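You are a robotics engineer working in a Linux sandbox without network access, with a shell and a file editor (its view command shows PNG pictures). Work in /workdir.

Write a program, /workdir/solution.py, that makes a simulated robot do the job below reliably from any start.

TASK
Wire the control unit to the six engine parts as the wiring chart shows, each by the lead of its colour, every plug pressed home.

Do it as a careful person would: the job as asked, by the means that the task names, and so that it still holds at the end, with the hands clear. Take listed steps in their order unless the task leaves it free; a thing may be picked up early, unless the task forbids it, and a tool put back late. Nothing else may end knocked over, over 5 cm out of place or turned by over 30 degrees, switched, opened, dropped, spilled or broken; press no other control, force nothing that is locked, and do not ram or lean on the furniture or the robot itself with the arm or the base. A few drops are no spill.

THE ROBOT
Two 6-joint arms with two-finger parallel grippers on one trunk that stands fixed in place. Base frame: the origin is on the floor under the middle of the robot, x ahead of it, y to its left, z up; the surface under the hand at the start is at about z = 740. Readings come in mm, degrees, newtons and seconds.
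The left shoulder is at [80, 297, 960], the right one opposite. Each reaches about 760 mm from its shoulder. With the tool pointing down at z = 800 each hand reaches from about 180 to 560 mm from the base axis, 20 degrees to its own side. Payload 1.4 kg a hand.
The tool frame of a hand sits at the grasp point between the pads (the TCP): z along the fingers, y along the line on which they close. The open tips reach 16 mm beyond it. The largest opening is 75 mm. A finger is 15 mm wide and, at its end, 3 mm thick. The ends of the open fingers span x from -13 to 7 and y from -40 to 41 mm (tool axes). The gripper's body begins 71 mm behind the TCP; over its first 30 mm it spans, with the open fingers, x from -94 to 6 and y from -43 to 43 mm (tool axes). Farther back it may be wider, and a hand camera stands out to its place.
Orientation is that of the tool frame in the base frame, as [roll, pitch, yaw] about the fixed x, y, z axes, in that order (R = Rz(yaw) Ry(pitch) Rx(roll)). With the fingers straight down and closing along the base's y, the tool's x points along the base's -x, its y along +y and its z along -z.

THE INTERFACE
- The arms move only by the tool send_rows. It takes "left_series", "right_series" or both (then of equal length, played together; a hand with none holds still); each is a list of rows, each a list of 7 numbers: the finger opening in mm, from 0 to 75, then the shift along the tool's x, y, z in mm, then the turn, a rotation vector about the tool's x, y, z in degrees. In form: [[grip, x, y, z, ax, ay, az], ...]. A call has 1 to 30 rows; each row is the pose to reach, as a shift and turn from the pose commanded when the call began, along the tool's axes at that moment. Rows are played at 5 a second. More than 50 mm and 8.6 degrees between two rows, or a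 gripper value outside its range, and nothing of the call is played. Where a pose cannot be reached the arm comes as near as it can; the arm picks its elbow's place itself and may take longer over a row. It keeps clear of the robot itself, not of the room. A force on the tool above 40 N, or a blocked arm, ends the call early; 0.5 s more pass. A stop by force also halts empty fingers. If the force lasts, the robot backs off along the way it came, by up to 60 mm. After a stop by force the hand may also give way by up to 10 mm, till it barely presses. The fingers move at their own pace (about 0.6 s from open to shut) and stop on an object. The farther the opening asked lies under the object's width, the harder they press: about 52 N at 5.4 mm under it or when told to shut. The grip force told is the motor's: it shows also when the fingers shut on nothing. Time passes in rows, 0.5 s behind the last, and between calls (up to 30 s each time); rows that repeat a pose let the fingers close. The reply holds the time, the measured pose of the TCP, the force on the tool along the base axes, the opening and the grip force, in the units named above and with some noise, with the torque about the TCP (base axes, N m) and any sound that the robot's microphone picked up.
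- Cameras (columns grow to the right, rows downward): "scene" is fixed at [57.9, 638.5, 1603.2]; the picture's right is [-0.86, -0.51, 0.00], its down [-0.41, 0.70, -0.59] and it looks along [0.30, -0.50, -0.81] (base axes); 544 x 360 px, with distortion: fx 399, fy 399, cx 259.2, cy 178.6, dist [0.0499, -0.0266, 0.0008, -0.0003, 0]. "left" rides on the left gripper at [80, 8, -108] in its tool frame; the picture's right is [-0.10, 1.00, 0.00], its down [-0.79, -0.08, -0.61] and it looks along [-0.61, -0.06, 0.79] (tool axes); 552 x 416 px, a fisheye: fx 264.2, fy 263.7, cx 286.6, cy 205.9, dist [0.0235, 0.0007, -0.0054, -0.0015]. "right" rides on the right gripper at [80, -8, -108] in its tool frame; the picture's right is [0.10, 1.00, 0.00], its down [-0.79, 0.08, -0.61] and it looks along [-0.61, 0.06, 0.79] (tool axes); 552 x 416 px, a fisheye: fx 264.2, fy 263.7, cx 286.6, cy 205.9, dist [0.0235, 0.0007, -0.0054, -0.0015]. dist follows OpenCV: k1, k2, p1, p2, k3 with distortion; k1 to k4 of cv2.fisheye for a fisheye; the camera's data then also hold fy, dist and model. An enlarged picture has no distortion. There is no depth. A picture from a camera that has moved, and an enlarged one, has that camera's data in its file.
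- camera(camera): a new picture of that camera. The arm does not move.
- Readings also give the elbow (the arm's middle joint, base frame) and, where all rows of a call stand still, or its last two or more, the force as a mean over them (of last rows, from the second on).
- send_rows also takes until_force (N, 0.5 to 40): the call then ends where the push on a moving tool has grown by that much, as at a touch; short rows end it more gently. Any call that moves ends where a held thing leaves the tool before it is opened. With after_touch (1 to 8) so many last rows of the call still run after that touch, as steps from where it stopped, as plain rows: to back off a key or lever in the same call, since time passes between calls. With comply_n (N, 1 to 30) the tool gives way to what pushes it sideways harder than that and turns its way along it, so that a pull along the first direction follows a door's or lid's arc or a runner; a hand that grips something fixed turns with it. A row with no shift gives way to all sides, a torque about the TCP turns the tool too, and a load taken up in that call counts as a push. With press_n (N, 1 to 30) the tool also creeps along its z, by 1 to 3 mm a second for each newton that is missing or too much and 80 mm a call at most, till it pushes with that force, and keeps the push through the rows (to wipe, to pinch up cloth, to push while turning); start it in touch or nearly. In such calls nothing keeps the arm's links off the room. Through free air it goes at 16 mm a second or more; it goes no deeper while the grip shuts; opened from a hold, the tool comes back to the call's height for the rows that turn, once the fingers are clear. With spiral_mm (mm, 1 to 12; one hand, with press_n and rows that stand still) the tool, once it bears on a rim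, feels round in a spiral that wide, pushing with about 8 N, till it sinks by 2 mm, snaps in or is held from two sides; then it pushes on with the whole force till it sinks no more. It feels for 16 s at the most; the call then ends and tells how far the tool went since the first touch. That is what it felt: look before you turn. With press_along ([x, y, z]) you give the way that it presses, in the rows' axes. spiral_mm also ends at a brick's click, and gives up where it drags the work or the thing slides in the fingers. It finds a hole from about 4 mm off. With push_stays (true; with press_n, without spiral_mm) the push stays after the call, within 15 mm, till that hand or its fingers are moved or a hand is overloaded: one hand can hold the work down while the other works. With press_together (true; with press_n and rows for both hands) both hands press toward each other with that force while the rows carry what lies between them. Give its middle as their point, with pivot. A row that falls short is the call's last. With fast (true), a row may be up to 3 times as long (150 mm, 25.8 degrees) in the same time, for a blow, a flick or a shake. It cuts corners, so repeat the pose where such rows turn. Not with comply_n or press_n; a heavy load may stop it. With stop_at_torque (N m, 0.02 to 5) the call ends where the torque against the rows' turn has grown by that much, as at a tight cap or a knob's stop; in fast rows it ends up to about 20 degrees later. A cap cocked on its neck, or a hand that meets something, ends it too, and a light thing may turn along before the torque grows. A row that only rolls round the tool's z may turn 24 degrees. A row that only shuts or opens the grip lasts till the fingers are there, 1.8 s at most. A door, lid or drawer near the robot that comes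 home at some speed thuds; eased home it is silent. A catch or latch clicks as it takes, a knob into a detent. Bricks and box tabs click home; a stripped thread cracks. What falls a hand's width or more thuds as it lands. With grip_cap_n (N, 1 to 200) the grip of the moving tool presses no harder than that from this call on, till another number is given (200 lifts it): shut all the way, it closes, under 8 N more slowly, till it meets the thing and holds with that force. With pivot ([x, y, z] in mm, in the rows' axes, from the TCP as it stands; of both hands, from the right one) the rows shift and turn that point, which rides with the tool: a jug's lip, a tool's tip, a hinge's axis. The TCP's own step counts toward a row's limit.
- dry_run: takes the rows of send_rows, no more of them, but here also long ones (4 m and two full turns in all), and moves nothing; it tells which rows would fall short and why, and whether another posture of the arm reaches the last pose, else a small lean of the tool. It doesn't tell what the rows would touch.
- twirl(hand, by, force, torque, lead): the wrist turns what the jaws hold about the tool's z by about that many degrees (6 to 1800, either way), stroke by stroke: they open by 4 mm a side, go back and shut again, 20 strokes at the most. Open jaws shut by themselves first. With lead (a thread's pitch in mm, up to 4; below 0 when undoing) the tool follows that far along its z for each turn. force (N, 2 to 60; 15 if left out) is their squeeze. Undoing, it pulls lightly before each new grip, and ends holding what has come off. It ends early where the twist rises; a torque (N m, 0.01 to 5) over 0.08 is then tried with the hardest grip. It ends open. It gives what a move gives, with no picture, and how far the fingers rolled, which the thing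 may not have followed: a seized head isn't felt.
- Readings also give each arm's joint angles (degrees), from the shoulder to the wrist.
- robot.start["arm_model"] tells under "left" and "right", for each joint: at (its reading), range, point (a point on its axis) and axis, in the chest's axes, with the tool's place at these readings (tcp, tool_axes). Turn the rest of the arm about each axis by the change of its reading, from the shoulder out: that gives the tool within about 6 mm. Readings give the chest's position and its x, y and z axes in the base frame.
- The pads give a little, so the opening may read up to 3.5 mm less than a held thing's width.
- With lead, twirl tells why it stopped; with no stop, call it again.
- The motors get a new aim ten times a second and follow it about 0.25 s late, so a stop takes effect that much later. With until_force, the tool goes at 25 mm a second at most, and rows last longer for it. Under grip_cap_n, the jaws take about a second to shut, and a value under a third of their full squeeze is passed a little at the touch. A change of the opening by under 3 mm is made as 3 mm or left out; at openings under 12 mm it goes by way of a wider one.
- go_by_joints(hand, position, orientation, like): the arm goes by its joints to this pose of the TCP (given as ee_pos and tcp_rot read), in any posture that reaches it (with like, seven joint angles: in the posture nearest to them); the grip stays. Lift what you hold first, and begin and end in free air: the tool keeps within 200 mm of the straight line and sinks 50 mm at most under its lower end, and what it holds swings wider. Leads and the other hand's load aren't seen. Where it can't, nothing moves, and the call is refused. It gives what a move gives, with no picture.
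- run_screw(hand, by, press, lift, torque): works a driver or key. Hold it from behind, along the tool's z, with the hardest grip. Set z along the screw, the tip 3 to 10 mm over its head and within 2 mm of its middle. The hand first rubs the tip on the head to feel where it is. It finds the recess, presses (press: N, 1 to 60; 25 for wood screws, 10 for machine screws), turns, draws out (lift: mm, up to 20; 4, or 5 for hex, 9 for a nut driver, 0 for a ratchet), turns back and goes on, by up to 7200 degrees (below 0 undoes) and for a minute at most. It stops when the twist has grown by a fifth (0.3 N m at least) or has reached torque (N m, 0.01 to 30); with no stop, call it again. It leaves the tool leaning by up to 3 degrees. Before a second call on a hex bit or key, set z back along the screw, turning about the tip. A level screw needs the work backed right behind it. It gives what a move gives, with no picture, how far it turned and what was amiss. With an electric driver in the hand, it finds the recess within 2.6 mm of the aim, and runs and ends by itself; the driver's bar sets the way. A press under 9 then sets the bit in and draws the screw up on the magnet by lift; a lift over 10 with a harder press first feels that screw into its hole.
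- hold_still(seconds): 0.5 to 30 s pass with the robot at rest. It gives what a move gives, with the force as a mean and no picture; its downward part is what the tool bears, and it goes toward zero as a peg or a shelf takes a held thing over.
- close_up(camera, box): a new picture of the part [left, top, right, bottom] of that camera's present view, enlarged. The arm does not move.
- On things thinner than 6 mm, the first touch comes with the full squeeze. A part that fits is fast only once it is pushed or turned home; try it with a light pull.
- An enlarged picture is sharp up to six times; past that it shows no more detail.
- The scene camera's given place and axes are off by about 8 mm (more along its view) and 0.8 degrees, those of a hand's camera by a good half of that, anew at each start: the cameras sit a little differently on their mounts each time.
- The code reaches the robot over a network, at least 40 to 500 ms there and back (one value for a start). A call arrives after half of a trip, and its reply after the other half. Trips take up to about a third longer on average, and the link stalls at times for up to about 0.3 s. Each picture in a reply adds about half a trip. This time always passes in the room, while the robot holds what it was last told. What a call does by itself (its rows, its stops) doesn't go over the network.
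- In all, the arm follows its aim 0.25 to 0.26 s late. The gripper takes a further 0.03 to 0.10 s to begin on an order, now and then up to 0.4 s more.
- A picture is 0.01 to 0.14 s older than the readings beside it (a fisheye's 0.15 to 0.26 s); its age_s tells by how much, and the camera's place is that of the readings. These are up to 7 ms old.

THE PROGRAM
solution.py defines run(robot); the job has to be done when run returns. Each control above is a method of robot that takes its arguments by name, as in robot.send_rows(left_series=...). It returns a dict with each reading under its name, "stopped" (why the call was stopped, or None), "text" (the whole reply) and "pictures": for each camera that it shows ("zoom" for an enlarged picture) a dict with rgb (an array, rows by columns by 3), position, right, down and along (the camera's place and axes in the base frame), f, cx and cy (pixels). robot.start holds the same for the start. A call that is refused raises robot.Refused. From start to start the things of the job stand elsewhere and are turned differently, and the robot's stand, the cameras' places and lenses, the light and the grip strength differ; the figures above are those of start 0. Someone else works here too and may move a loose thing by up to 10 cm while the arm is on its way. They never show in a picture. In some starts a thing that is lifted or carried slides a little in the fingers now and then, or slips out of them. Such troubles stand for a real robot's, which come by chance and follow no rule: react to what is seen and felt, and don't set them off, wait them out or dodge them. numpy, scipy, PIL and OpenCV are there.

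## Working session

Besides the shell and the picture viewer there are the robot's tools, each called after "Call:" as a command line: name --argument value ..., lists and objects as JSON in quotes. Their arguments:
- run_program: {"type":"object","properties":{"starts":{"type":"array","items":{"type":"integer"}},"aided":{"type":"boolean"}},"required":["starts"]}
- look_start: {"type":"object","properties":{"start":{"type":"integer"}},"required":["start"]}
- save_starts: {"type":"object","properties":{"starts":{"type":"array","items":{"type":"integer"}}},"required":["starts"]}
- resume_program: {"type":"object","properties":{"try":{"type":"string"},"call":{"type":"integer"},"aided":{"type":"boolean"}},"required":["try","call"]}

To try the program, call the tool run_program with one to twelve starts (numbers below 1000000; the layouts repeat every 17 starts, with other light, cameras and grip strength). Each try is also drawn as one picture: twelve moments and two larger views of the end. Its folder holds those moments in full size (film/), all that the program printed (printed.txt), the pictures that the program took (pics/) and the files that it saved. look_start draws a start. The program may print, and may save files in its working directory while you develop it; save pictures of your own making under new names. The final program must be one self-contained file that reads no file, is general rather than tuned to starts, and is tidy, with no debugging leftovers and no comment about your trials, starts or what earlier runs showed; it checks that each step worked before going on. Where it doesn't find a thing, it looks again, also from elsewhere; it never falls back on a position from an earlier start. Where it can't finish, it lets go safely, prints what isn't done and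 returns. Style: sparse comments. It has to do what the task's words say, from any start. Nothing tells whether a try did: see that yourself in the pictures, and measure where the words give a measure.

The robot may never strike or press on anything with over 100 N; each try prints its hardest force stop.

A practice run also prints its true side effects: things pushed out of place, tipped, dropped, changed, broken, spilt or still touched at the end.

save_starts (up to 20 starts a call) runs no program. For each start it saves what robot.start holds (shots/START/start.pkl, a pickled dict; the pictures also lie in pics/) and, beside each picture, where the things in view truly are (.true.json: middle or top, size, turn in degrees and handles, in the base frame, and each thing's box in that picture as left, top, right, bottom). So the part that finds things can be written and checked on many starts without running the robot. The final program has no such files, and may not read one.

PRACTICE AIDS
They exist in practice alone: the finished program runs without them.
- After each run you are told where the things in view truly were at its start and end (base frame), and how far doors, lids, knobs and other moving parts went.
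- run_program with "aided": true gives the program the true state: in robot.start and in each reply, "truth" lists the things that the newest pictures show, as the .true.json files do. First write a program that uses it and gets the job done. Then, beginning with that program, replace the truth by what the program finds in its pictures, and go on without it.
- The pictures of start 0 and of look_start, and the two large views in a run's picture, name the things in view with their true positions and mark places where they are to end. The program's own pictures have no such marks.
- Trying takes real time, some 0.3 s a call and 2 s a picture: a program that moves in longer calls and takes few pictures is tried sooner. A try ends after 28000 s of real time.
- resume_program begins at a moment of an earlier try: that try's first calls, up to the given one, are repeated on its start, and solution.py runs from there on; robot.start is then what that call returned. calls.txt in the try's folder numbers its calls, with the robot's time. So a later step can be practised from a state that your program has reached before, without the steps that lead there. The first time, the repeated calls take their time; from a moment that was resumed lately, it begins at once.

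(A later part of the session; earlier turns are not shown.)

```bash
cd /workdir && cat src/a_base.py src/b_view.py src/c_bench.py
```

```text
"""Wires the control unit to the six engine parts, one plug at a time.

Lengths are in mm and angles in radians. The bench frame has its origin in the
middle of the row of socket mouths, x into the sockets and z up. A plug's frame
has its origin in the middle of its body, x along its nose and y across its width.
"""
from collections import Counter, namedtuple
from contextlib import suppress
from functools import partial
from itertools import islice

import cv2
import numpy as np
from scipy.ndimage import gaussian_filter1d
from scipy.spatial import ConvexHull
from scipy.spatial.transform import Rotation

DEG = np.pi / 180
TABLE = 740.
SOCKET_HEIGHT = 47.
SOCKETS = {'PEDAL': 362., 'AIR': 266., 'OXYGEN': 176., '1': 100., '2': 60., '3': 20., '4': -20.,
           '5': -60., '6': -100., 'CRANK': -176., 'COIL': -258., 'THROTTLE': -362.}
CHART = {'blue': ('1', 'AIR'), 'red': ('2', 'PEDAL'), 'yellow': ('3', 'CRANK'),
         'green': ('4', 'OXYGEN'), 'orange': ('5', 'THROTTLE'), 'white': ('6', 'COIL')}
COLOURS = {name: colour for colour, names in CHART.items() for name in names}
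BODY = np.array([12., 10., 7.])
NOSE_TIP = 22.
WOOD = np.array([170., 125., 72.])
X, Y, Z = np.eye(3)


class Trouble(Exception):
    """A step did not work; the caller looks again and retries."""


# ---------------------------------------------------------------- geometry

def norm(v, **kw):
    return np.linalg.norm(v, axis=-1, **kw)


def unit(v):
    return v / np.maximum(norm(v, keepdims=True), 1e-12)


def ramp(v, zero, one):
    return np.clip((v - zero) / (one - zero), 0, 1)


def wrap(angle):
    return (angle + np.pi) % (2 * np.pi) - np.pi


def turn(v):
    return cv2.Rodrigues(np.asarray(v, float))[0]


def about(axis, angle):
    c, s = np.cos(angle), np.sin(angle)
    return np.array((((1, 0, 0), (0, c, -s), (0, s, c)), ((c, 0, s), (0, 1, 0), (-s, 0, c)), ((c, -s, 0), (s, c, 0), (0, 0, 1)))[axis])


def turn_of(R):
    return Rotation.from_matrix(R).as_rotvec()


def frame(R=None, p=(0, 0, 0)):
    T = np.eye(4)
    T[:3, 3] = p
    if R is not None:
        T[:3, :3] = R
    return T


def inv(T):
    return frame(T[:3, :3].T, -T[:3, :3].T @ T[:3, 3])


def apply(T, P):
    return np.asarray(P, float) @ T[:3, :3].T + T[:3, 3]


def shifted(T, d):
    return frame(T[:3, :3], T[:3, 3] + d)


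def nudged(T, x):
    return T @ frame(turn(x[3:]), x[:3])


def difference(A, B):
    """The shift and turn, in A's axes, that lead from A to B."""
    D = inv(A) @ B
    return np.r_[D[:3, 3], turn_of(D[:3, :3])]


def heading_of(T):
    return np.arctan2(T[1, 0], T[0, 0])


def tool_axes(heading, tilt):
    """Fingers down, then swung forward by tilt; the camera trails behind."""
    return turn(Z * heading) @ turn(-Y * tilt) @ np.diag([-1., 1, -1])


def corners(lo, hi):
    return np.array([(x, y, z) for x in (lo[0], hi[0]) for y in (lo[1], hi[1]) for z in (lo[2], hi[2])], float)


def planes_of(points):
    return np.unique(ConvexHull(points).equations.round(6), axis=0)


def hidden(P, eye, planes, margin=0.):
    """Which points a convex solid hides from the eye."""
    start = planes[:, :3] @ eye + planes[:, 3] - margin
    rate = (P - eye) @ planes[:, :3].T
    t = -start / np.where(np.abs(rate) < 1e-9, 1e-9, rate)
    enter = np.where(rate < 0, t, 0).max(-1).clip(0)
    return enter < np.where(rate >= 0, t, 1).min(-1).clip(None, 1)


def box_distance(P, lo, hi):
    d = np.maximum(np.subtract(lo, P), np.subtract(P, hi))
    return norm(np.maximum(d, 0)) + np.minimum(d.max(-1), 0)


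# Cuts through a finger: tool z, the x of its sloping edge, its thickness.
FINGER = [(16, -4.3, 3), (-3, -22, 6.2), (-20, -38, 10.5), (-45, -66, 20), (-62, -94, 26)]
CAMERA_BODY = ((62, -26, -140), (108, 26, -94))
HAND_BODY = ((-96, -47, -250), (7, 47, -60))


def gripper_solids(width):
    solids = [corners(*HAND_BODY)]
    for side in (1, -1):
        for pair in zip(FINGER, FINGER[1:]):
            solids.append(np.array([(x, side * (width / 2 + y), z)
                                    for z, far, thick in pair for x in (7, far) for y in (0, thick)]))
    return solids


# ---------------------------------------------------------------- pictures

def sample(image, uv):
    flat = np.asarray(uv, np.float32).reshape(-1, 2)
    padded = np.concatenate([flat, np.zeros((-len(flat) % 1024, 2), np.float32)]).reshape(-1, 1024, 2)
    out = cv2.remap(image, padded, None, cv2.INTER_LINEAR, borderMode=cv2.BORDER_REPLICATE)
    return out.reshape((-1,) + image.shape[2:])[:len(flat)].reshape(np.shape(uv)[:-1] + image.shape[2:])


# Where each hue begins, is sure from and to, and ends, in degrees.
HUES = {'red': (-35, -20, 8, 13), 'orange': (8, 13, 23, 27), 'wood': (23, 27, 37, 41), 'yellow': (37, 41, 60, 70),
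        'green': (70, 95, 160, 180), 'blue': (190, 205, 250, 270)}


def likeness(rgb, colour):
    """From 0 to 1, how well balanced pixels fit a colour."""
    hue, saturation, value = cv2.cvtColor(np.float32(rgb).reshape(1, -1, 3), cv2.COLOR_RGB2HSV).T.reshape(3, *rgb.shape[:-1])
    if colour == 'white':
        return ramp(saturation, .28, .18) * ramp(value, 100, 145)
    if colour == 'dark':
        return ramp(saturation * value / (value + 10), .42, .27) * ramp(value, 150, 105)
    pale = .12 if colour == 'wood' else .35 if colour == 'yellow' else .22
    return np.interp((hue + 60) % 360 - 60, HUES[colour], (0, 1, 1, 0)) * ramp(saturation, pale, pale + .14) * ramp(value, 25, 50)


class View:
    """A hand camera's picture, with its lens and the state of the hand."""

    def __init__(self, picture, arm):
        self.f = np.array([picture['f'], picture.get('fy', picture['f'])], float)
        self.c = np.array([picture['cx'], picture['cy']], float)
        self.k = np.array(picture['dist']) if picture.get('model') == 'fisheye' else None
        self.size = np.array(picture['rgb'].shape[1::-1])
        u, _, vt = np.linalg.svd(np.array([picture['right'], picture['down'], picture['along']]).T)
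        self.reported = frame(u @ vt, picture['position'])
        self.arm, self.q, self.width = arm, arm.q.copy(), arm.width
        self.rgb = picture['rgb'].astype(np.float32)
        if arm.gain is not None:
            self.rgb *= arm.gain.astype(np.float32)
            small = self.rgb[::4, ::4]
            wood = (likeness(small, 'wood') > .8) & (small[..., 0] > 50) & (small[..., 2] < .6 * small[..., 0])
            if wood.mean() > .06:
                self.rgb *= np.float32(np.clip(WOOD[0] / np.median(small[wood][:, 0]), .6, 1.6))
        self.gripper = [planes_of(solid) for solid in gripper_solids(self.width)]

    @property
    def pose(self):
        return self.arm.true_pose(self.q) @ self.arm.mount

    def distort(self, t):
        u = t * t
        return 1 + u * (self.k[0] + u * (self.k[1] + u * (self.k[2] + u * self.k[3])))

    def project(self, P):
        if self.k is None:
            return P[..., :2] / np.maximum(P[..., 2:], 1e-3) * self.f + self.c
        t = np.minimum(np.arctan2(norm(P[..., :2], keepdims=True), P[..., 2:]), 1.4)
        return unit(P[..., :2]) * t * self.distort(t) * self.f + self.c

    def rays(self, uv):
        p = (np.asarray(uv, float) - self.c) / self.f
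        if self.k is None:
            return unit(np.concatenate([p, np.ones_like(p[..., :1])], -1))
        r = t = np.minimum(norm(p, keepdims=True), 1.25)
        for _ in range(5):
            t = r / self.distort(t)
        return np.concatenate([unit(p) * np.sin(t), np.cos(t)], -1)

    def sees(self, P, margin=1.):
        """Which points (camera frame) lie in the picture and clear of the gripper."""
        uv = self.project(P)
        seen = (uv > 3).all(-1) & (uv < self.size - 4).all(-1) & (P[..., 2] > .52 * norm(P))
        if margin is not None:
            mount = self.arm.mount
            in_tool = apply(mount, P)
            for planes in self.gripper:
                seen &= ~hidden(in_tool, mount[:3, 3], planes, margin)
        return seen


# Edge samples are rows of ten: point, direction, outward side and kind.
DARK_INSIDE, LIGHT_INSIDE, METAL_INSIDE, PLUG_BODY, PLUG_DARK = range(5)


def line(a, b, outward, count, kind):
    a, b = np.asarray(a, float), np.asarray(b, float)
    rows = np.empty((count, 10))
    rows[:, :3] = a + (np.arange(count)[:, None] + .5) / count * (b - a)
    rows[:, 3:] = (*unit(b - a), *outward, kind)
    return rows


def rectangle(x, y, z, width, height, counts, kind):
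    w, h = width / 2, height / 2
    return np.vstack([line((x, y - w + .8, z + s * h), (x, y + w - .8, z + s * h), s * Z, counts[0], kind) for s in (1, -1)]
                     + [line((x, y + s * w, z - h + .8), (x, y + s * w, z + h - .8), s * Y, counts[1], kind) for s in (1, -1)])


def outline(middle, half, radius, eye, counts, kind):
    """The silhouette of a rounded box as seen from the eye."""
    rows, inner, axes = [np.empty((0, 10))], np.subtract(half, radius), np.eye(3)
    for a, b, c in ((0, 1, 2), (1, 2, 0), (2, 0, 1)):
        for sb, sc in ((1, 1), (1, -1), (-1, 1), (-1, -1)):
            edge = middle + sb * inner[b] * axes[b] + sc * inner[c] * axes[c]
            v = eye - edge
            if counts[a] and (v[b] * sb > radius) != (v[c] * sc > radius):
                reach = np.arccos(min(radius / np.hypot(v[b], v[c]), 1))
                angles = np.arctan2(v[c], v[b]) + np.array([reach, -reach])
                angle = angles[np.argmax(np.cos(angles) * sb + np.sin(angles) * sc)]
                n, d = np.cos(angle) * axes[b] + np.sin(angle) * axes[c], (inner[a] - .3) * axes[a]
                rows.append(line(edge + radius * n - d, edge + radius * n + d, n, counts[a], kind))
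    return np.vstack(rows)


def edge_profiles(view, T, edges, reach, colour):
    """Each edge's place in the picture, its normal, and the edge strength along that normal."""
    P, R = apply(T, edges[:, :3]), T[:3, :3]
    uv = view.project(P)
    along = unit(view.project(P + .2 * edges[:, 3:6] @ R.T) - uv)
    normal = along[:, ::-1] * [1, -1]
    normal *= np.sign(np.sum(normal * (view.project(P + .2 * edges[:, 6:9] @ R.T) - uv), 1, keepdims=True))
    steps = np.arange(-2 * reach - 6, 2 * reach + 7) / 2
    spread = np.array([-1., 0, 1])[:, None] * (1 if view.k is not None else 2)
    rgb = sample(view.rgb, uv[:, None, None] + steps[:, None, None] * normal[:, None, None]
                 + spread * along[:, None, None]).mean(2)
    slope = 2 * gaussian_filter1d(np.log(rgb + 60), 1.5, axis=1, order=1)
    kind = edges[:, 9, None]
    if colour is None:
        strength = np.select([kind == DARK_INSIDE, kind == LIGHT_INSIDE],
                             [slope.mean(2), -slope[..., 2]], 2 * (slope[..., 0] - slope[..., 2]))
    else:
        inside = np.where(kind == PLUG_BODY, likeness(rgb, colour), likeness(rgb, 'dark'))
        strength = norm(slope) * np.roll(inside, 5, 1) * (1 - .8 * np.roll(inside, -5, 1))
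    return uv, normal, steps[6:-6], strength[:, 6:-6]


def fit_edges(view, T, edges_for, spread, reaches, colour=None, prior=None):
    """Refines a pose (camera frame) against a model's edges.

    Returns the pose, the information on it and the share of edges that fit."""
    prior = T if prior is None else prior
    stiffness = np.diag(1 / np.square(spread))
    for reach in reaches:
        edges = edges_for(T)
        if len(edges) < 12:
            return T, np.zeros((6, 6)), 0.
        uv, normal, steps, strength = edge_profiles(view, T, edges, int(np.ceil(reach)) + 1, colour)
        rows = np.arange(len(edges))
        peak = 1 + (np.minimum(strength, .12 + .1 * strength) * np.exp(-.7 * (steps / reach) ** 2))[:, 1:-1].argmax(1)
        for _ in range(3):
            peak = np.clip(peak + np.argmax([strength[rows, peak + s] for s in (-1, 0, 1)], 0) - 1, 1, len(steps) - 2)
        a, b, c = (strength[rows, peak + s] for s in (-1, 0, 1))
        found = uv + normal * (steps[peak] + .5 * np.clip(.5 * (a - c) / np.minimum(a - 2 * b + c, -1e-9), -1, 1))[:, None]
        trust = ramp(b, .008, .03)

        def misfit(pose):
            return np.sum((view.project(apply(pose, edges[:, :3])) - found) * normal, 1)

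        scale = max(reach / 3, .5)
        for _ in range(4):
            r = misfit(T)
            J = np.array([(misfit(nudged(T, e)) - r) / 1e-4 for e in np.eye(6) * 1e-4]).T
            weight = trust / (1 + (r / scale) ** 2) ** 2 / (2 * scale) ** 2
            information = J.T @ (J * weight[:, None])
            T = nudged(T, np.linalg.solve(information + stiffness, stiffness @ difference(T, prior) - J.T @ (weight * r)))
    return T, information, float(np.mean((np.abs(misfit(T)) < 2 * scale) * trust))


def best_shift(view, T, edges, reach, colour=None, depths=(0,)):
    """Moves a model across and along the line of sight so that the most edges fall on edges in the picture."""
    if len(edges) < 12:
        return T
    middle = apply(T, edges[:, :3]).mean(0)
    centre, scales = view.project(middle), -np.array(depths) / (norm(middle) + depths)
    growth = np.abs(scales).max() * norm(view.project(apply(T, edges[:, :3])) - centre).max()
    uv, normal, steps, strength = edge_profiles(view, T, edges, int(1.5 * reach + growth) + 2, colour)
    strength = gaussian_filter1d(np.clip(strength, 0, .08), 1 + reach / 8, axis=1)
    grid = np.stack(np.meshgrid(*2 * [np.linspace(-reach, reach, 33)]), -1).reshape(-1, 2)
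    offsets = grid @ normal.T + scales[:, None, None] * np.sum((uv - centre) * normal, 1)
    score = strength[np.arange(len(edges)), np.rint(2 * (offsets - steps[0])).astype(int)].sum(-1)
    depth, shift = np.unravel_index((score * (1 - .1 * (norm(grid) / reach) ** 2)).argmax(), score.shape)
    a, b = view.rays([centre, centre + grid[shift]])
    return frame(turn(np.cross(a, b))) @ shifted(T, a * depths[depth])


def finger_edges(width, eye):
    rows = []
    for s in (1, -1):
        y = s * width / 2
        rows += [line((7, y + s * 2.97, 15), (7, y + s * 6.02, -2), s * Y, 10, DARK_INSIDE),
                 line((7, y + s * 6.42, -5), (7, y + s * 9.52, -18), s * Y, 6, DARK_INSIDE),
                 line((7, y + s * .5, 16), (7, y + s * 2, 16), Z, 6, DARK_INSIDE)]
        if s * eye[1] < width / 2 - 4:
            rows += [line((-5.25, y + s * .05, 15), (-24.7, y + s * .53, -6), -s * Y, 10, DARK_INSIDE),
                     line((5.5, y, 16), (-2.7, y, 16), -s * Y + .1 * Z, 4, DARK_INSIDE)]
    return np.vstack(rows)


def fit_fingers(view):
    """Where the camera sits in the tool frame, from a picture of the fingertips."""
    start = inv(view.arm.mount)

    def edges_for(T):
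        edges = finger_edges(view.width, inv(T)[:3, 3])
        return edges[view.sees(apply(T, edges[:, :3]), None)]

    fits = []
    for depth in (0, -5, 5, -10, 10):
        T = shifted(start, Z * depth)
        T = shifted(start, best_shift(view, T, edges_for(T), 70)[:3, 3] - start[:3, 3])
        fits.append(fit_edges(view, T, edges_for, [8] * 3 + [.002] * 3, (12, 8, 5, 3, 2), prior=start))
    T, _, share = max(fits, key=lambda fit: fit[2])
    return inv(T)[:3, 3], share


# ---------------------------------------------------------------- the bench in pictures

PLUG_SOLID = planes_of(corners((-22, -10, -7), (12, 10, 7)))
SOCKET_SOLID = planes_of(corners((0, -12, -9), (14, 12, 9)))
BENCH_EDGES = np.vstack(
    [rectangle(13.9, y, 21, 18.15, 16.15, (4, 4), LIGHT_INSIDE) if name.isdigit()
     else rectangle(13.8, y, 24, 64.15, 17.15, (10, 4), LIGHT_INSIDE) for name, y in SOCKETS.items()]
    + [line((7, -390, -47), (7, 390, -47), -Z, 70, METAL_INSIDE)])


def bench_edges(view, T, plugs):
    """The bench's visible edges; plugs are the poses (bench frame) of plugs in front of it."""
    eye = inv(T)[:3, 3]
    near = [y for y in SOCKETS.values() if norm(eye - Y * y) < 480]
    rows = [BENCH_EDGES]
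    for y in near:
        rows.append(outline(np.array([7.93, y, 0]), (7.93, 12.15, 9.23), 3, eye, (3, 6, 4), DARK_INSIDE))
        if view.k is None:
            rows.append(rectangle(2.45, y, 0, 13.2, 7.2, (4, 2), DARK_INSIDE)[4:])
    edges = np.vstack(rows)
    sight = unit(eye - edges[:, :3])
    edges = edges[(norm(eye - edges[:, :3]) < 480) & (sight[:, 0] < -.3) & view.sees(apply(T, edges[:, :3]), 1.5)]
    seen = np.ones(len(edges), bool)
    for y in near:
        own = (edges[:, 9] == DARK_INSIDE) & (np.abs(edges[:, 1] - y) < 15)
        seen &= own | ~hidden(edges[:, :3] - Y * y, eye - Y * y, SOCKET_SOLID, .5)
    for plug in plugs:
        seen &= ~hidden(apply(inv(plug), edges[:, :3]), apply(inv(plug), eye), PLUG_SOLID, 1.)
    return edges[seen]


def fit_bench(view, T, plugs=(), slack=6.):
    """Refines the bench's pose in the camera frame; slack is how far off it may be."""
    def edges_for(pose):
        return bench_edges(view, pose, plugs)

    edges = edges_for(T)
    if len(edges) < 16:
        return T, np.zeros((6, 6)), 0.
    middle = frame(p=np.median(edges[:, :3], 0))
    reach = slack * view.f[0] / np.percentile(norm(apply(T, edges[:, :3])), 30)
    start = best_shift(view, T, edges, reach)

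    def centred(pose):
        rows = edges_for(pose @ inv(middle))
        rows[:, :3] -= middle[:3, 3]
        return rows

    reaches = (5, 4, 3, 2, 1.5) if view.k is not None else (10, 6, 4, 3, 2)
    pose, information, share = fit_edges(view, start @ middle, centred, [slack] * 3 + [slack / 250] * 3, reaches,
                                         prior=T @ middle)
    lever = np.eye(6)
    lever[:3, 3:] = np.cross(middle[:3, 3], np.eye(3))
    return pose @ inv(middle), lever.T @ information @ lever, share


def search_bench(view):
    """Finds the bench in a wide picture with no guess of where it stands."""
    grey = np.log(cv2.GaussianBlur(view.rgb.mean(2), (0, 0), 1.5) + 20)
    dark = cv2.morphologyEx(grey, cv2.MORPH_BLACKHAT, np.ones((27, 27), np.uint8))
    dark = cv2.GaussianBlur(dark * likeness(cv2.GaussianBlur(view.rgb, (0, 0), 1.5), 'dark'), (0, 0), 3)
    rows, columns = np.nonzero((dark == cv2.dilate(dark, np.ones((13, 13), np.uint8))) & (dark > .2))
    camera, level = view.pose, TABLE + SOCKET_HEIGHT
    eye, rays = camera[:3, 3], view.rays(np.c_[columns, rows])
    lines = rays @ camera[:3, :3].T
    spots = eye + lines * ((level - eye[2]) / np.minimum(lines[:, 2], -.05))[:, None]
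    keep = np.nonzero(view.sees(rays * 300, 4.) & (norm(spots - eye) < 700) & (spots[:, 0] > 350))[0]
    keep = keep[np.argsort(-dark[rows[keep], columns[keep]])][:30]
    ys = np.array(list(SOCKETS.values()))
    first, second = (index.ravel() for index in np.triu_indices(len(ys), 2))
    guesses = []
    for a in keep:
        for b in keep:
            if not 70 < spots[a, 1] - spots[b, 1] < 450 or abs(spots[a, 0] - spots[b, 0]) > 160:
                continue
            for ratio in np.linspace(.86, 1.16, 7):
                step = (spots[a] - eye) - (spots[b] - eye) * ratio
                scale = (ys[first] - ys[second]) / norm(step)
                way = unit(step)
                for i in np.nonzero(np.abs(np.log(scale * ratio ** .5)) < .22)[0] if abs(way[2]) < .12 and way[1] > .85 else ():
                    inward = unit(np.cross(way, Z))
                    guesses.append(frame(np.c_[inward, way, np.cross(inward, way)],
                                         eye + (spots[a] - eye) * scale[i] - way * ys[first[i]] - 3 * inward))
    if not guesses:
        return None
    poses = inv(camera) @ np.array(guesses)
    mouths = np.c_[np.full(len(ys), 3.), ys, np.zeros(len(ys))]
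    places = np.einsum('nij,kj->nki', poses[:, :3, :3], np.r_[mouths, mouths + (11, 20, 0), mouths + (11, 0, -24)])
    values = sample(np.minimum(dark, .5), view.project(places + poses[:, None, :3, 3])).reshape(len(poses), 3, -1)
    score = np.clip(values[:, 0] - values[:, 1:].mean(1), -.1, .3).sum(1)
    fits = []
    for _ in range(8):
        best = score.argmax()
        fits.append(fit_bench(view, poses[best], slack=12))
        score[norm(poses[:, :3, 3] - poses[best, :3, 3]) < 14] = -np.inf
    T, _, _ = max(fits, key=lambda fit: fit[2])
    fits = [fit_bench(view, T @ frame(p=Y * shift), slack=8) for shift in (0, 40, -40, 80, -80)]
    return max(fits, key=lambda fit: fit[2])
```

```bash
cd /workdir && cat src/d_plug.py src/e_arm.py
```

```text
# ---------------------------------------------------------------- plugs in pictures

def ring(x, radius):
    angles = np.arange(8) * np.pi / 4
    return np.c_[np.full(8, x), radius * np.cos(angles), radius * np.sin(angles)]


# The convex pieces of a plug from its cable to its nose: where each ends, its corners, whether it is coloured.
PLUG_PIECES = [(-22, np.r_[ring(-30, 2.3), ring(-22, 2.3)], True), (-12, np.r_[ring(-22, 3.2), ring(-12, 5)], False),
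               (12, corners(.5 - BODY, BODY - .5), True), (22, corners((12, -6.5, -3.5), (22, 6.5, 3.5)), False)]
BODY_SOLID = planes_of(corners(-BODY, BODY))
TAIL_SOLID = planes_of(np.r_[ring(-40, 3), ring(-22, 3.4), ring(-12, 5.2)])
NOSE_SOLID = planes_of(PLUG_PIECES[3][1])


def plug_edges(view, T, seated=False):
    eye = inv(T)[:3, 3]
    body = outline(np.zeros(3), (12.1, 10.03, 7.05), 1.75, eye, (12, 12, 7), PLUG_BODY)
    body = body[~hidden(body[:, :3], eye, TAIL_SOLID, .5) & ~hidden(body[:, :3], eye, NOSE_SOLID, -.1)]
    rows = [np.empty((0, 10))]
    if not seated:
        rows += [outline(X * 16, (5.95, 6.55, 3.5), radius, eye, counts, PLUG_DARK) for radius, counts in ((0, (5, 0, 0)), (1.2, (0, 7, 0)))]
    facing, offset = np.arctan2(eye[2], eye[1]), np.hypot(eye[1], eye[2])
    span = np.arccos(np.clip((5 + .175 * (eye[0] + 12)) / offset, -1, 1))
    if .1 < span < 3:
        for angle in (facing + span, facing - span):
            u = np.cos(angle) * Y + np.sin(angle) * Z
            rows.append(line(5 * u - 12 * X, 3.25 * u - 22 * X, u, 5, PLUG_DARK))
    if eye[0] < -.3 * offset:
        for angle in facing + span * np.linspace(-.85, .85, 11):
            u = np.cos(angle) * Y + np.sin(angle) * Z
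            rows.append(np.r_[4.95 * u - 12.1 * X, np.cross(X, u), u, PLUG_DARK][None])
    dark = np.vstack(rows)
    dark = dark[(np.abs(dark[:, 0]) > 12) & ~hidden(dark[:, :3] + .7 * dark[:, 6:9] * (dark[:, :1] > 0), eye, BODY_SOLID)]
    edges = np.r_[body, dark[(dark[:, 0] < 21) | (np.abs(dark[:, 1]) < 5.3)]]
    return edges[view.sees(apply(T, edges[:, :3]), .2)]


class Patch:
    """A small square of a picture round a point, resampled for matching whole plugs."""

    def __init__(self, view, point, colour, half=42., count=70):
        self.view, self.count = view, count
        across = unit(np.cross(Y, point))
        self.axes = np.array([across, np.cross(unit(point), across), unit(point)])
        self.f = norm(point) * count / (2 * half)
        grid = (np.stack(np.meshgrid(*2 * [np.arange(count)]), -1) - count / 2) / self.f
        points = np.dstack([grid, np.ones((count, count))]) @ self.axes * norm(point)
        blur = .4 * view.f[0] / self.f
        rgb = sample(cv2.GaussianBlur(view.rgb, (0, 0), blur) if blur > 1 else view.rgb, view.project(points))
        self.seen = view.sees(points, .5).astype(np.float32)
        self.coloured = likeness(rgb, colour).astype(np.float32)
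        self.dark = likeness(rgb, 'dark').astype(np.float32)

    def labels(self, T):
        """0 for background, then 1 to 4 for the plug's pieces."""
        labels, eye_x = np.zeros((self.count,) * 2, np.uint8), inv(T)[0, 3]
        nearest = min(sum(eye_x > piece[0] for piece in PLUG_PIECES), 3)
        for i in sorted(range(4), key=lambda i: -abs(i - nearest)):
            P = apply(T, PLUG_PIECES[i][1]) @ self.axes.T
            uv = np.rint(16 * (P[:, :2] / P[:, 2:] * self.f + self.count / 2)).astype(np.int32)
            cv2.fillConvexPoly(labels, cv2.convexHull(uv), i + 1, shift=4)
        return labels

    def match(self, T, reach):
        """How well a plug fits near this pose, up to 1, and the pose moved to where it fits best."""
        labels = self.labels(T)
        rim = (cv2.dilate(labels, np.ones((7, 7), np.uint8)) > 0) & (labels == 0)
        rim &= cv2.dilate((labels == 1).astype(np.uint8), np.ones((9, 9), np.uint8)) == 0
        body, dark = (labels == 3) + .7 * (labels == 1), (labels == 2) | (labels == 4)
        pad = int(np.ceil(reach * self.f / norm(T[:3, 3])))
        total = 0
        for image, weights in ((2 * self.coloured - 1, body), (2 * self.dark - 1, 1.3 * dark),
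                               (self.coloured, -.9 * rim - .5 * dark), (self.dark, -.3 * rim)):
            total = total + cv2.matchTemplate(np.pad(image * self.seen, pad), weights.astype(np.float32), cv2.TM_CCORR)
        row, column = np.unravel_index(total.argmax(), total.shape)
        step = np.array([column - pad, row - pad]) @ self.axes[:2] * norm(T[:3, 3]) / self.f
        return total.max() / (body.sum() + 1.3 * dark.sum()), shifted(T, step)


def lying(place, heading, pitch=0., roll=0., lift=0.):
    """The pose of a plug that rests on the table, or this much above it."""
    R = about(2, heading) @ about(1, pitch) @ about(0, roll)
    return frame(R, (*place[:2], TABLE + lift + np.abs(R[2]) @ (BODY - 1.5) + 1.5))


def at_height(camera, point, z):
    """Where the line of sight through a point (camera frame) reaches a height."""
    way = camera[:3, :3] @ unit(point)
    return camera[:3, 3] + way * (z - camera[2, 3]) / min(way[2], -.02)


def match_lying(view, point, colour, reach):
    """The best fits of a plug near a point, lying flat and lying anyhow: their scores and poses (camera frame)."""
    camera = view.pose
    patch = Patch(view, apply(inv(camera), point), colour, 34. + reach)

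    def attempt(point, state, reach):
        T = lying(X, *np.multiply(state, (DEG, DEG, DEG, 1)))
        T[:3, 3] = at_height(camera, point, T[2, 3])
        score, T = patch.match(inv(camera) @ T, reach)
        return score - np.abs(state[1:]) @ (.0012, .0008, .002), T, state

    def best(fits):
        return max(fits, key=lambda fit: fit[0])

    fits = [attempt(apply(inv(camera), point), np.array([heading, 0, 0, 0.]), reach) for heading in range(0, 360, 15)]
    first = best(fits)
    flat = best(attempt(first[1][:3, 3], first[2] + (change, 0, 0, 0), 3) for change in (-8, -4, 0, 4, 8))
    free = []
    for fit in flat, best(fit for fit in fits if np.cos((fit[2][0] - first[2][0]) * DEG) < .7):
        for index, changes in ((3, (6, 12, 20)), (2, (-25, 25, -50, 50, -70, 70, 90)), (1, (-12, 12, -25, 25)), (0, (-7, 7)),
                               (2, (-12, 12)), (1, (-7, 7)), (3, (-3, 3)), (0, (-4, 4))):
            states = [fit[2] + change * np.eye(4)[index] for change in changes]
            fit = best([fit] + [attempt(fit[1][:3, 3], state, 3) for state in states if state[3] >= 0])
        free.append(fit)
    return flat[:2], best(free)[:2]


def match_held(view, T, colour):
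    """The best fit of a plug that may have slid or tipped between the fingers: its score and pose."""
    patch = Patch(view, T[:3, 3], colour)
    fit = patch.match(T, 9)
    for changes in ((-20, -10, 10, 20), (-5, 5)):
        fits = [patch.match(fit[1] @ frame(about(1, change * DEG)), 4) for change in changes]
        fit = max([fit] + [(score - .03, pose) for score, pose in fits], key=lambda fit: fit[0])
    return fit


def fit_plug(view, T, colour, spread, slack=2., prior=None, seated=False):
    """Refines a plug's pose (camera frame) in an enlarged picture; returns it and the share of edges that fit."""
    def edges_for(pose):
        return plug_edges(view, pose, seated)

    size = view.f[0] / norm(T[:3, 3])
    start = best_shift(view, T, edges_for(T), slack * size, colour, np.linspace(-4, 4, 9) * slack)
    reaches = np.maximum(size * np.array([1.4, 1, .7, .5, .35, .35]), 2)
    fit, _, share = fit_edges(view, frame(T[:3, :3], start[:3, 3]), edges_for, spread, reaches, colour, T if prior is None else prior)
    return fit, share


# ---------------------------------------------------------------- arms

JOINTS = [0, 1, 3, 4, 5, 6]
STIFFNESS = np.array([80, 80, 80, 10, 10, 10]) * 1000.
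FRICTION = np.array([.26, .62, .62, .36, .4, .38]) * DEG
# An arm's errors: joint offsets, sag under load, the camera's shift and turn on its mount, a shift of the whole arm.
USUAL_ERRORS = np.r_[np.zeros(7), [.35 * DEG] * 3, np.zeros(11)]
ERROR_SPREAD = np.r_[[.4 * DEG] * 3, [3 * DEG] * 3, [.25 * DEG] * 6, [5.] * 3, [.5 * DEG] * 3, [20.] * 3]


class Arm:
    """One arm: its kinematics, what is known of its errors, and its motion.

    Joint angles are the motors' readings; poses are true ones unless named otherwise."""

    def __init__(self, robot, name):
        self.robot, self.name = robot, name
        self.side = 1 if name == 'left' else -1
        model = robot.start['arm_model'][name]
        points = np.array(model['point'])[JOINTS] + robot.start['chest position']
        self.signs = np.array([-self.side, 1, 1, 1, -self.side, -self.side])
        self.zero = np.array([0, 0, 0, 0, 90, 0])
        self.limits = np.sort(self.angles(np.array(model['range']).T), 0)
        q = self.angles(model['at'])
        self.base = np.r_[points[0, :2], points[1, 2]]
        self.offset = norm(points[1] - self.base)
        self.upper, self.fore = norm(np.diff(points[1:4], axis=0))
        self.crook = q[1] + q[2] - np.arccos((points[3, 2] - points[2, 2]) / self.fore)
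        self.link = (points[4] - points[3]) @ about(2, q[0]) @ about(1, q[1:4].sum()) @ Z
        self.reach = np.zeros(3)
        wrist = self.forward(q)
        self.reach = apply(inv(wrist), np.add(model['tcp'], robot.start['chest position'])) * (1, 0, 1)
        self.errors = USUAL_ERRORS.copy()
        self.gain = None
        self.read(robot.start)
        self.aim = self.q.copy()
        self.grip, self.synced, self.way = 75., False, np.zeros(6)
        self.partner, self.sounds = None, ''
        self.lens = View(robot.start['pictures'][name], self)
        self.given_mount = inv(self.forward(self.q)) @ self.lens.reported
        table = apply(inv(self.lens.reported), np.mgrid[240:450:5, -200:400:5, TABLE:TABLE + 1].reshape(3, -1).T)
        self.gain = WOOD / np.median(sample(self.lens.rgb, self.lens.project(table[self.lens.sees(table, 8.)])), 0)

    def angles(self, degrees):
        return (np.asarray(degrees, float)[..., JOINTS] - self.zero) * self.signs * DEG

    def chain(self, q):
        """The tool's pose and each joint's point and axis."""
        R = about(2, q[0])
        shoulder = self.base + R[:, 0] * self.offset
        elbow = shoulder + R @ about(1, q[1])[:, 2] * self.upper
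        pitch = elbow + R @ about(1, q[1] + q[2] - self.crook)[:, 2] * self.fore
        link = R @ about(1, q[1] + q[2] + q[3])
        wrist = pitch + link[:, 2] * self.link
        tool = link @ about(0, q[4]) @ about(2, q[5])
        return (frame(tool, wrist + tool @ self.reach), np.array([self.base, shoulder, elbow, pitch, wrist, wrist]),
                np.array([Z, R[:, 1], R[:, 1], R[:, 1], link[:, 0], tool[:, 2]]))

    def forward(self, q):
        return self.chain(q)[0]

    def jacobian(self, q, point):
        _, points, axes = self.chain(q)
        return np.r_[np.cross(axes, point - points).T, axes.T]

    def inverse(self, T):
        wrist = T[:3, 3] - T[:3, :3] @ self.reach - self.base
        azimuth = np.arctan2(wrist[1], wrist[0])
        M = about(2, -azimuth) @ T[:3, :3]
        pitch = np.arctan2(M[0, 2], M[2, 2]) % (2 * np.pi)
        out = np.hypot(*wrist[:2]) - self.offset - self.link * np.sin(pitch)
        up = wrist[2] - self.link * np.cos(pitch)
        cosine = (out ** 2 + up ** 2 - self.upper ** 2 - self.fore ** 2) / (2 * self.upper * self.fore)
        bend = np.arccos(np.clip(cosine, -1, 1))
        lift = np.arctan2(out, up) - np.arctan2(self.fore * np.sin(bend), self.upper + self.fore * np.cos(bend))
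        elbow = bend + self.crook
        return np.array([azimuth, lift, elbow, pitch - lift - elbow, -np.arcsin(np.clip(M[1, 2], -1, 1)),
                         np.arctan2(M[1, 0], M[1, 1])])

    def room(self, q):
        """The least angle left to a joint's limit, to a stretched elbow or to the robot's own body."""
        return min((q - self.limits[0]).min(), (self.limits[1] - q).min(), q[2] - self.crook - 14 * DEG,
                   146 * DEG - q[2], 61 * DEG + self.side * q[0])

    def motor(self, T):
        """The middle of the motor that stands out ahead of the wrist."""
        _, points, axes = self.chain(self.inverse(T))
        return points[4] - 75 * axes[4]

    def loads(self, q):
        T, points, axes = self.chain(q)
        lever = T[:3, 3] - T[:3, :3] @ self.reach / 2 - points
        return (axes[:, 1] * lever[:, 0] - axes[:, 0] * lever[:, 1]) / 400

    def bent(self, q):
        return self.errors[:6] + self.errors[6:12] * self.loads(q)

    def true_pose(self, q):
        return shifted(self.forward(q + self.bent(q)), self.errors[18:])

    def solve(self, T):
        q = self.inverse(shifted(T, -self.errors[18:]))
        return q - self.bent(q - self.bent(q))

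    @property
    def pose(self):
        return self.true_pose(self.q)

    @property
    def mount(self):
        return frame(turn(self.errors[15:18]) @ self.given_mount[:3, :3], self.given_mount[:3, 3] + self.errors[12:15])

    def read(self, reply):
        turned = Rotation.from_euler('xyz', reply[self.name + '_tcp_rot'], degrees=True).as_matrix()
        self.q = self.inverse(frame(turned, reply[self.name + '_ee_pos']))
        self.width = reply[self.name + '_width']
        self.force = np.array(reply[self.name + '_force'])
        self.readings = [float(angle) for angle in reply[self.name + '_joint angles']]

    def call(self, control, **arguments):
        try:
            reply = getattr(self.robot, control)(**arguments)
        except self.robot.Refused as refusal:
            raise Trouble(f'the {self.name} arm refused: {refusal}') from None
        self.sounds += str(reply.get('heard') or '')
        if reply.get('heard'): log('HEARD', reply['heard'])
        return reply

    def heard(self, sound):
        """Whether this sound has come since the last time of asking."""
        came, self.sounds = sound in self.sounds, self.sounds.replace(sound, '')
        return came

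    def play(self, aims, grip=None, **options):
        """Commands these joint angles, one a row."""
        self.grip = self.grip if grip is None else grip
        aims = [step for a, b in zip([self.aim] + aims, aims) for step in self.steps(a, b, 40)]
        for first in range(0, len(aims), 30):
            part, start = aims[first:first + 30], self.forward(self.aim)
            rows = [[float(v) for v in (self.grip, *difference(start, self.forward(q)) / (1, 1, 1, DEG, DEG, DEG))] for q in part]
            reply = self.call('send_rows', **{self.name + '_series': rows}, **options)
            self.read(reply)
            self.aim = part[-1].copy()
            if reply['stopped'] or 'out of reach' in reply['text']:
                for arm in (self, self.partner) if reply['stopped'] else (self,):
                    arm.read(reply)
                    arm.aim, arm.synced = arm.q.copy(), False
                raise Trouble(f'the {self.name} arm stopped short: {reply["stopped"] or "out of reach"}')

    def sync(self):
        """Rows count from the commanded pose, so after a stop it is set anew, in free air."""
        T = self.forward(self.q)
        turned = Rotation.from_matrix(T[:3, :3]).as_euler('xyz', degrees=True)
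        q = self.q
        reply = self.call('go_by_joints', hand=self.name, position=T[:3, 3].tolist(), orientation=turned.tolist(), like=self.readings)
        self.read(reply)
        self.aim, self.synced = q, not reply['stopped']

    def steps(self, start, end, stride):
        """Joint angles from start to end, with the tool moving by stride (mm) at most."""
        move = difference(self.forward(start), self.forward(end))
        count = int(max(norm(move[:3]), 300 * norm(move[3:]), 300 * np.abs(end - start).max()) / stride) + 1
        return [start + (end - start) * k / count for k in range(1, count + 1)]

    def follow(self, path, grip=None, stride=30., rest=0):
        """Moves through these joint angles, aiming ahead by what friction holds each joint back."""
        aims, at = [], self.q
        for q in path:
            self.way = np.where(np.abs(q - at) > .3 * DEG, np.sign(q - at), self.way)
            aims += [step + self.way * FRICTION for step in self.steps(at, q, stride)]
            at = q
        self.play(aims + aims[-1:] * rest, grip)

    def glide(self, T, grip=None, stride=5.):
        q = self.solve(T)
        if self.room(q) < -2 * DEG:
            raise Trouble(f'the {self.name} arm cannot reach that far')
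        self.follow([q], grip, stride)

    def creep(self, shift, stride=3.):
        """Shifts the command without turning it, so that joints which keep their direction keep their lag."""
        start, count = self.forward(self.aim), int(norm(shift) / stride) + 1
        self.play([self.inverse(shifted(start, shift * k / count)) for k in range(1, count + 1)])

    def settle(self, point):
        """Creeps on down to a point, unless something is in the way."""
        for _ in range(3):
            miss = point - self.pose[:3, 3]
            if norm(miss * (1, 1, 1.6)) < 2.5 or self.pose[2, 3] - self.true_pose(self.aim)[2, 3] > 14:
                break
            self.creep(miss)

    def leaning(self, q, point, force):
        """The aim at which the soft joints, standing at q, press a point of the tool with this force."""
        return q + self.jacobian(q, apply(self.forward(q), point))[:3].T @ force / STIFFNESS

    def set_grip(self, grip, force=200):
        self.play([self.aim] * 4, grip, grip_cap_n=force)

    def look(self):
        return View(self.call('camera', camera=self.name)['pictures'][self.name], self)

    def zoom(self, point, half):
        """An enlarged picture of what lies within half (mm) of a point in the camera frame."""
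        u, v = self.lens.project(np.asarray(point, float))
        reach = max(half * self.lens.f[0] / norm(point), 44)
        width, height = self.lens.size
        u, v = np.clip(u, reach, width - reach), np.clip(v, reach, height - reach)
        box = [int(round(value)) for value in (u - reach, v - reach, u + reach, v + reach)]
        return View(self.call('close_up', camera=self.name, box=box)['pictures']['zoom'], self)


class Calibration:
    """The bench's place and both arms' errors, from every sight of the bench so far."""

    PLAY = .15 * DEG

    def __init__(self, arms):
        self.arms, self.sights, self.fingers = arms, [], {}
        self.bench = None

    def count(self, arm):
        return sum(sight[0] is arm for sight in self.sights)

    def add(self, view, T, information):
        if self.bench is None:
            seen = view.pose @ T
            self.bench = frame(turn(Z * heading_of(seen)), (*seen[:2, 3], TABLE + SOCKET_HEIGHT))
        covariance = 2 * np.linalg.inv(information + 1e-6 * np.eye(6))
        covariance[4, 4] += (1.5 * DEG) ** 2
        self.sights.append((view.arm, view.q, T, covariance))
        self.update(4 if self.count(view.arm) < 6 else 1)

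    def update(self, rounds):
        size = len(USUAL_ERRORS)
        for _ in range(rounds):
            spread = np.r_[1e3, 1e3, 1, ERROR_SPREAD, ERROR_SPREAD]
            A = np.diag(1 / spread ** 2)
            b = np.concatenate([np.zeros(3)] + [USUAL_ERRORS - arm.errors for arm in self.arms]) / spread ** 2
            for n, arm in enumerate(self.arms):
                own = 3 + n * size + np.arange(size)
                for J, r, weight in self.evidence(arm):
                    index = np.r_[:3, own]
                    A[np.ix_(index, index)] += J.T @ weight @ J
                    b[index] += J.T @ weight @ r
            step = np.linalg.solve(A, b)
            self.bench = frame(turn(Z * step[2]) @ self.bench[:3, :3], self.bench[:3, 3] + (*step[:2], 0))
            for arm, change in zip(self.arms, step[3:].reshape(2, -1)):
                arm.errors = arm.errors + change

    def evidence(self, arm):
        """Each measurement's derivatives (by the bench's place and the arm's errors), misfit and weight."""
        q = arm.lens.q
        read = arm.forward(q)[:3, 3]
        joints = arm.jacobian(q, read)[:3]
        yield (np.c_[np.zeros((3, 3)), joints, joints * arm.loads(q), np.zeros((3, 6)), np.eye(3)],
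               read - arm.true_pose(q)[:3, 3], np.eye(3) / 6 ** 2)
        if arm in self.fingers:
            yield np.eye(24)[15:18], self.fingers[arm] - arm.mount[:3, 3], np.eye(3) / .3 ** 2
        for q, T, covariance in (sight[1:] for sight in self.sights if sight[0] is arm):
            tool = arm.true_pose(q)
            camera = tool @ arm.mount
            seen, axes = camera @ T, tool[:3, :3]
            back = np.kron(np.eye(2), seen[:3, :3].T)
            joints = back @ arm.jacobian(q + arm.bent(q), seen[:3, 3] - arm.errors[18:])
            mount = back @ np.block([[axes, np.cross(axes.T, seen[:3, 3] - camera[:3, 3]).T], [np.zeros((3, 3)), axes]])
            weight = np.linalg.inv(covariance + self.PLAY ** 2 * joints @ joints.T)
            r = difference(seen, self.bench)
            yield (np.c_[-back[:, [0, 1, 5]], joints, joints * arm.loads(q), mount, back[:, :3]], r,
                   weight / (1 + r @ weight @ r / 30 * (self.count(arm) > 5)))
```

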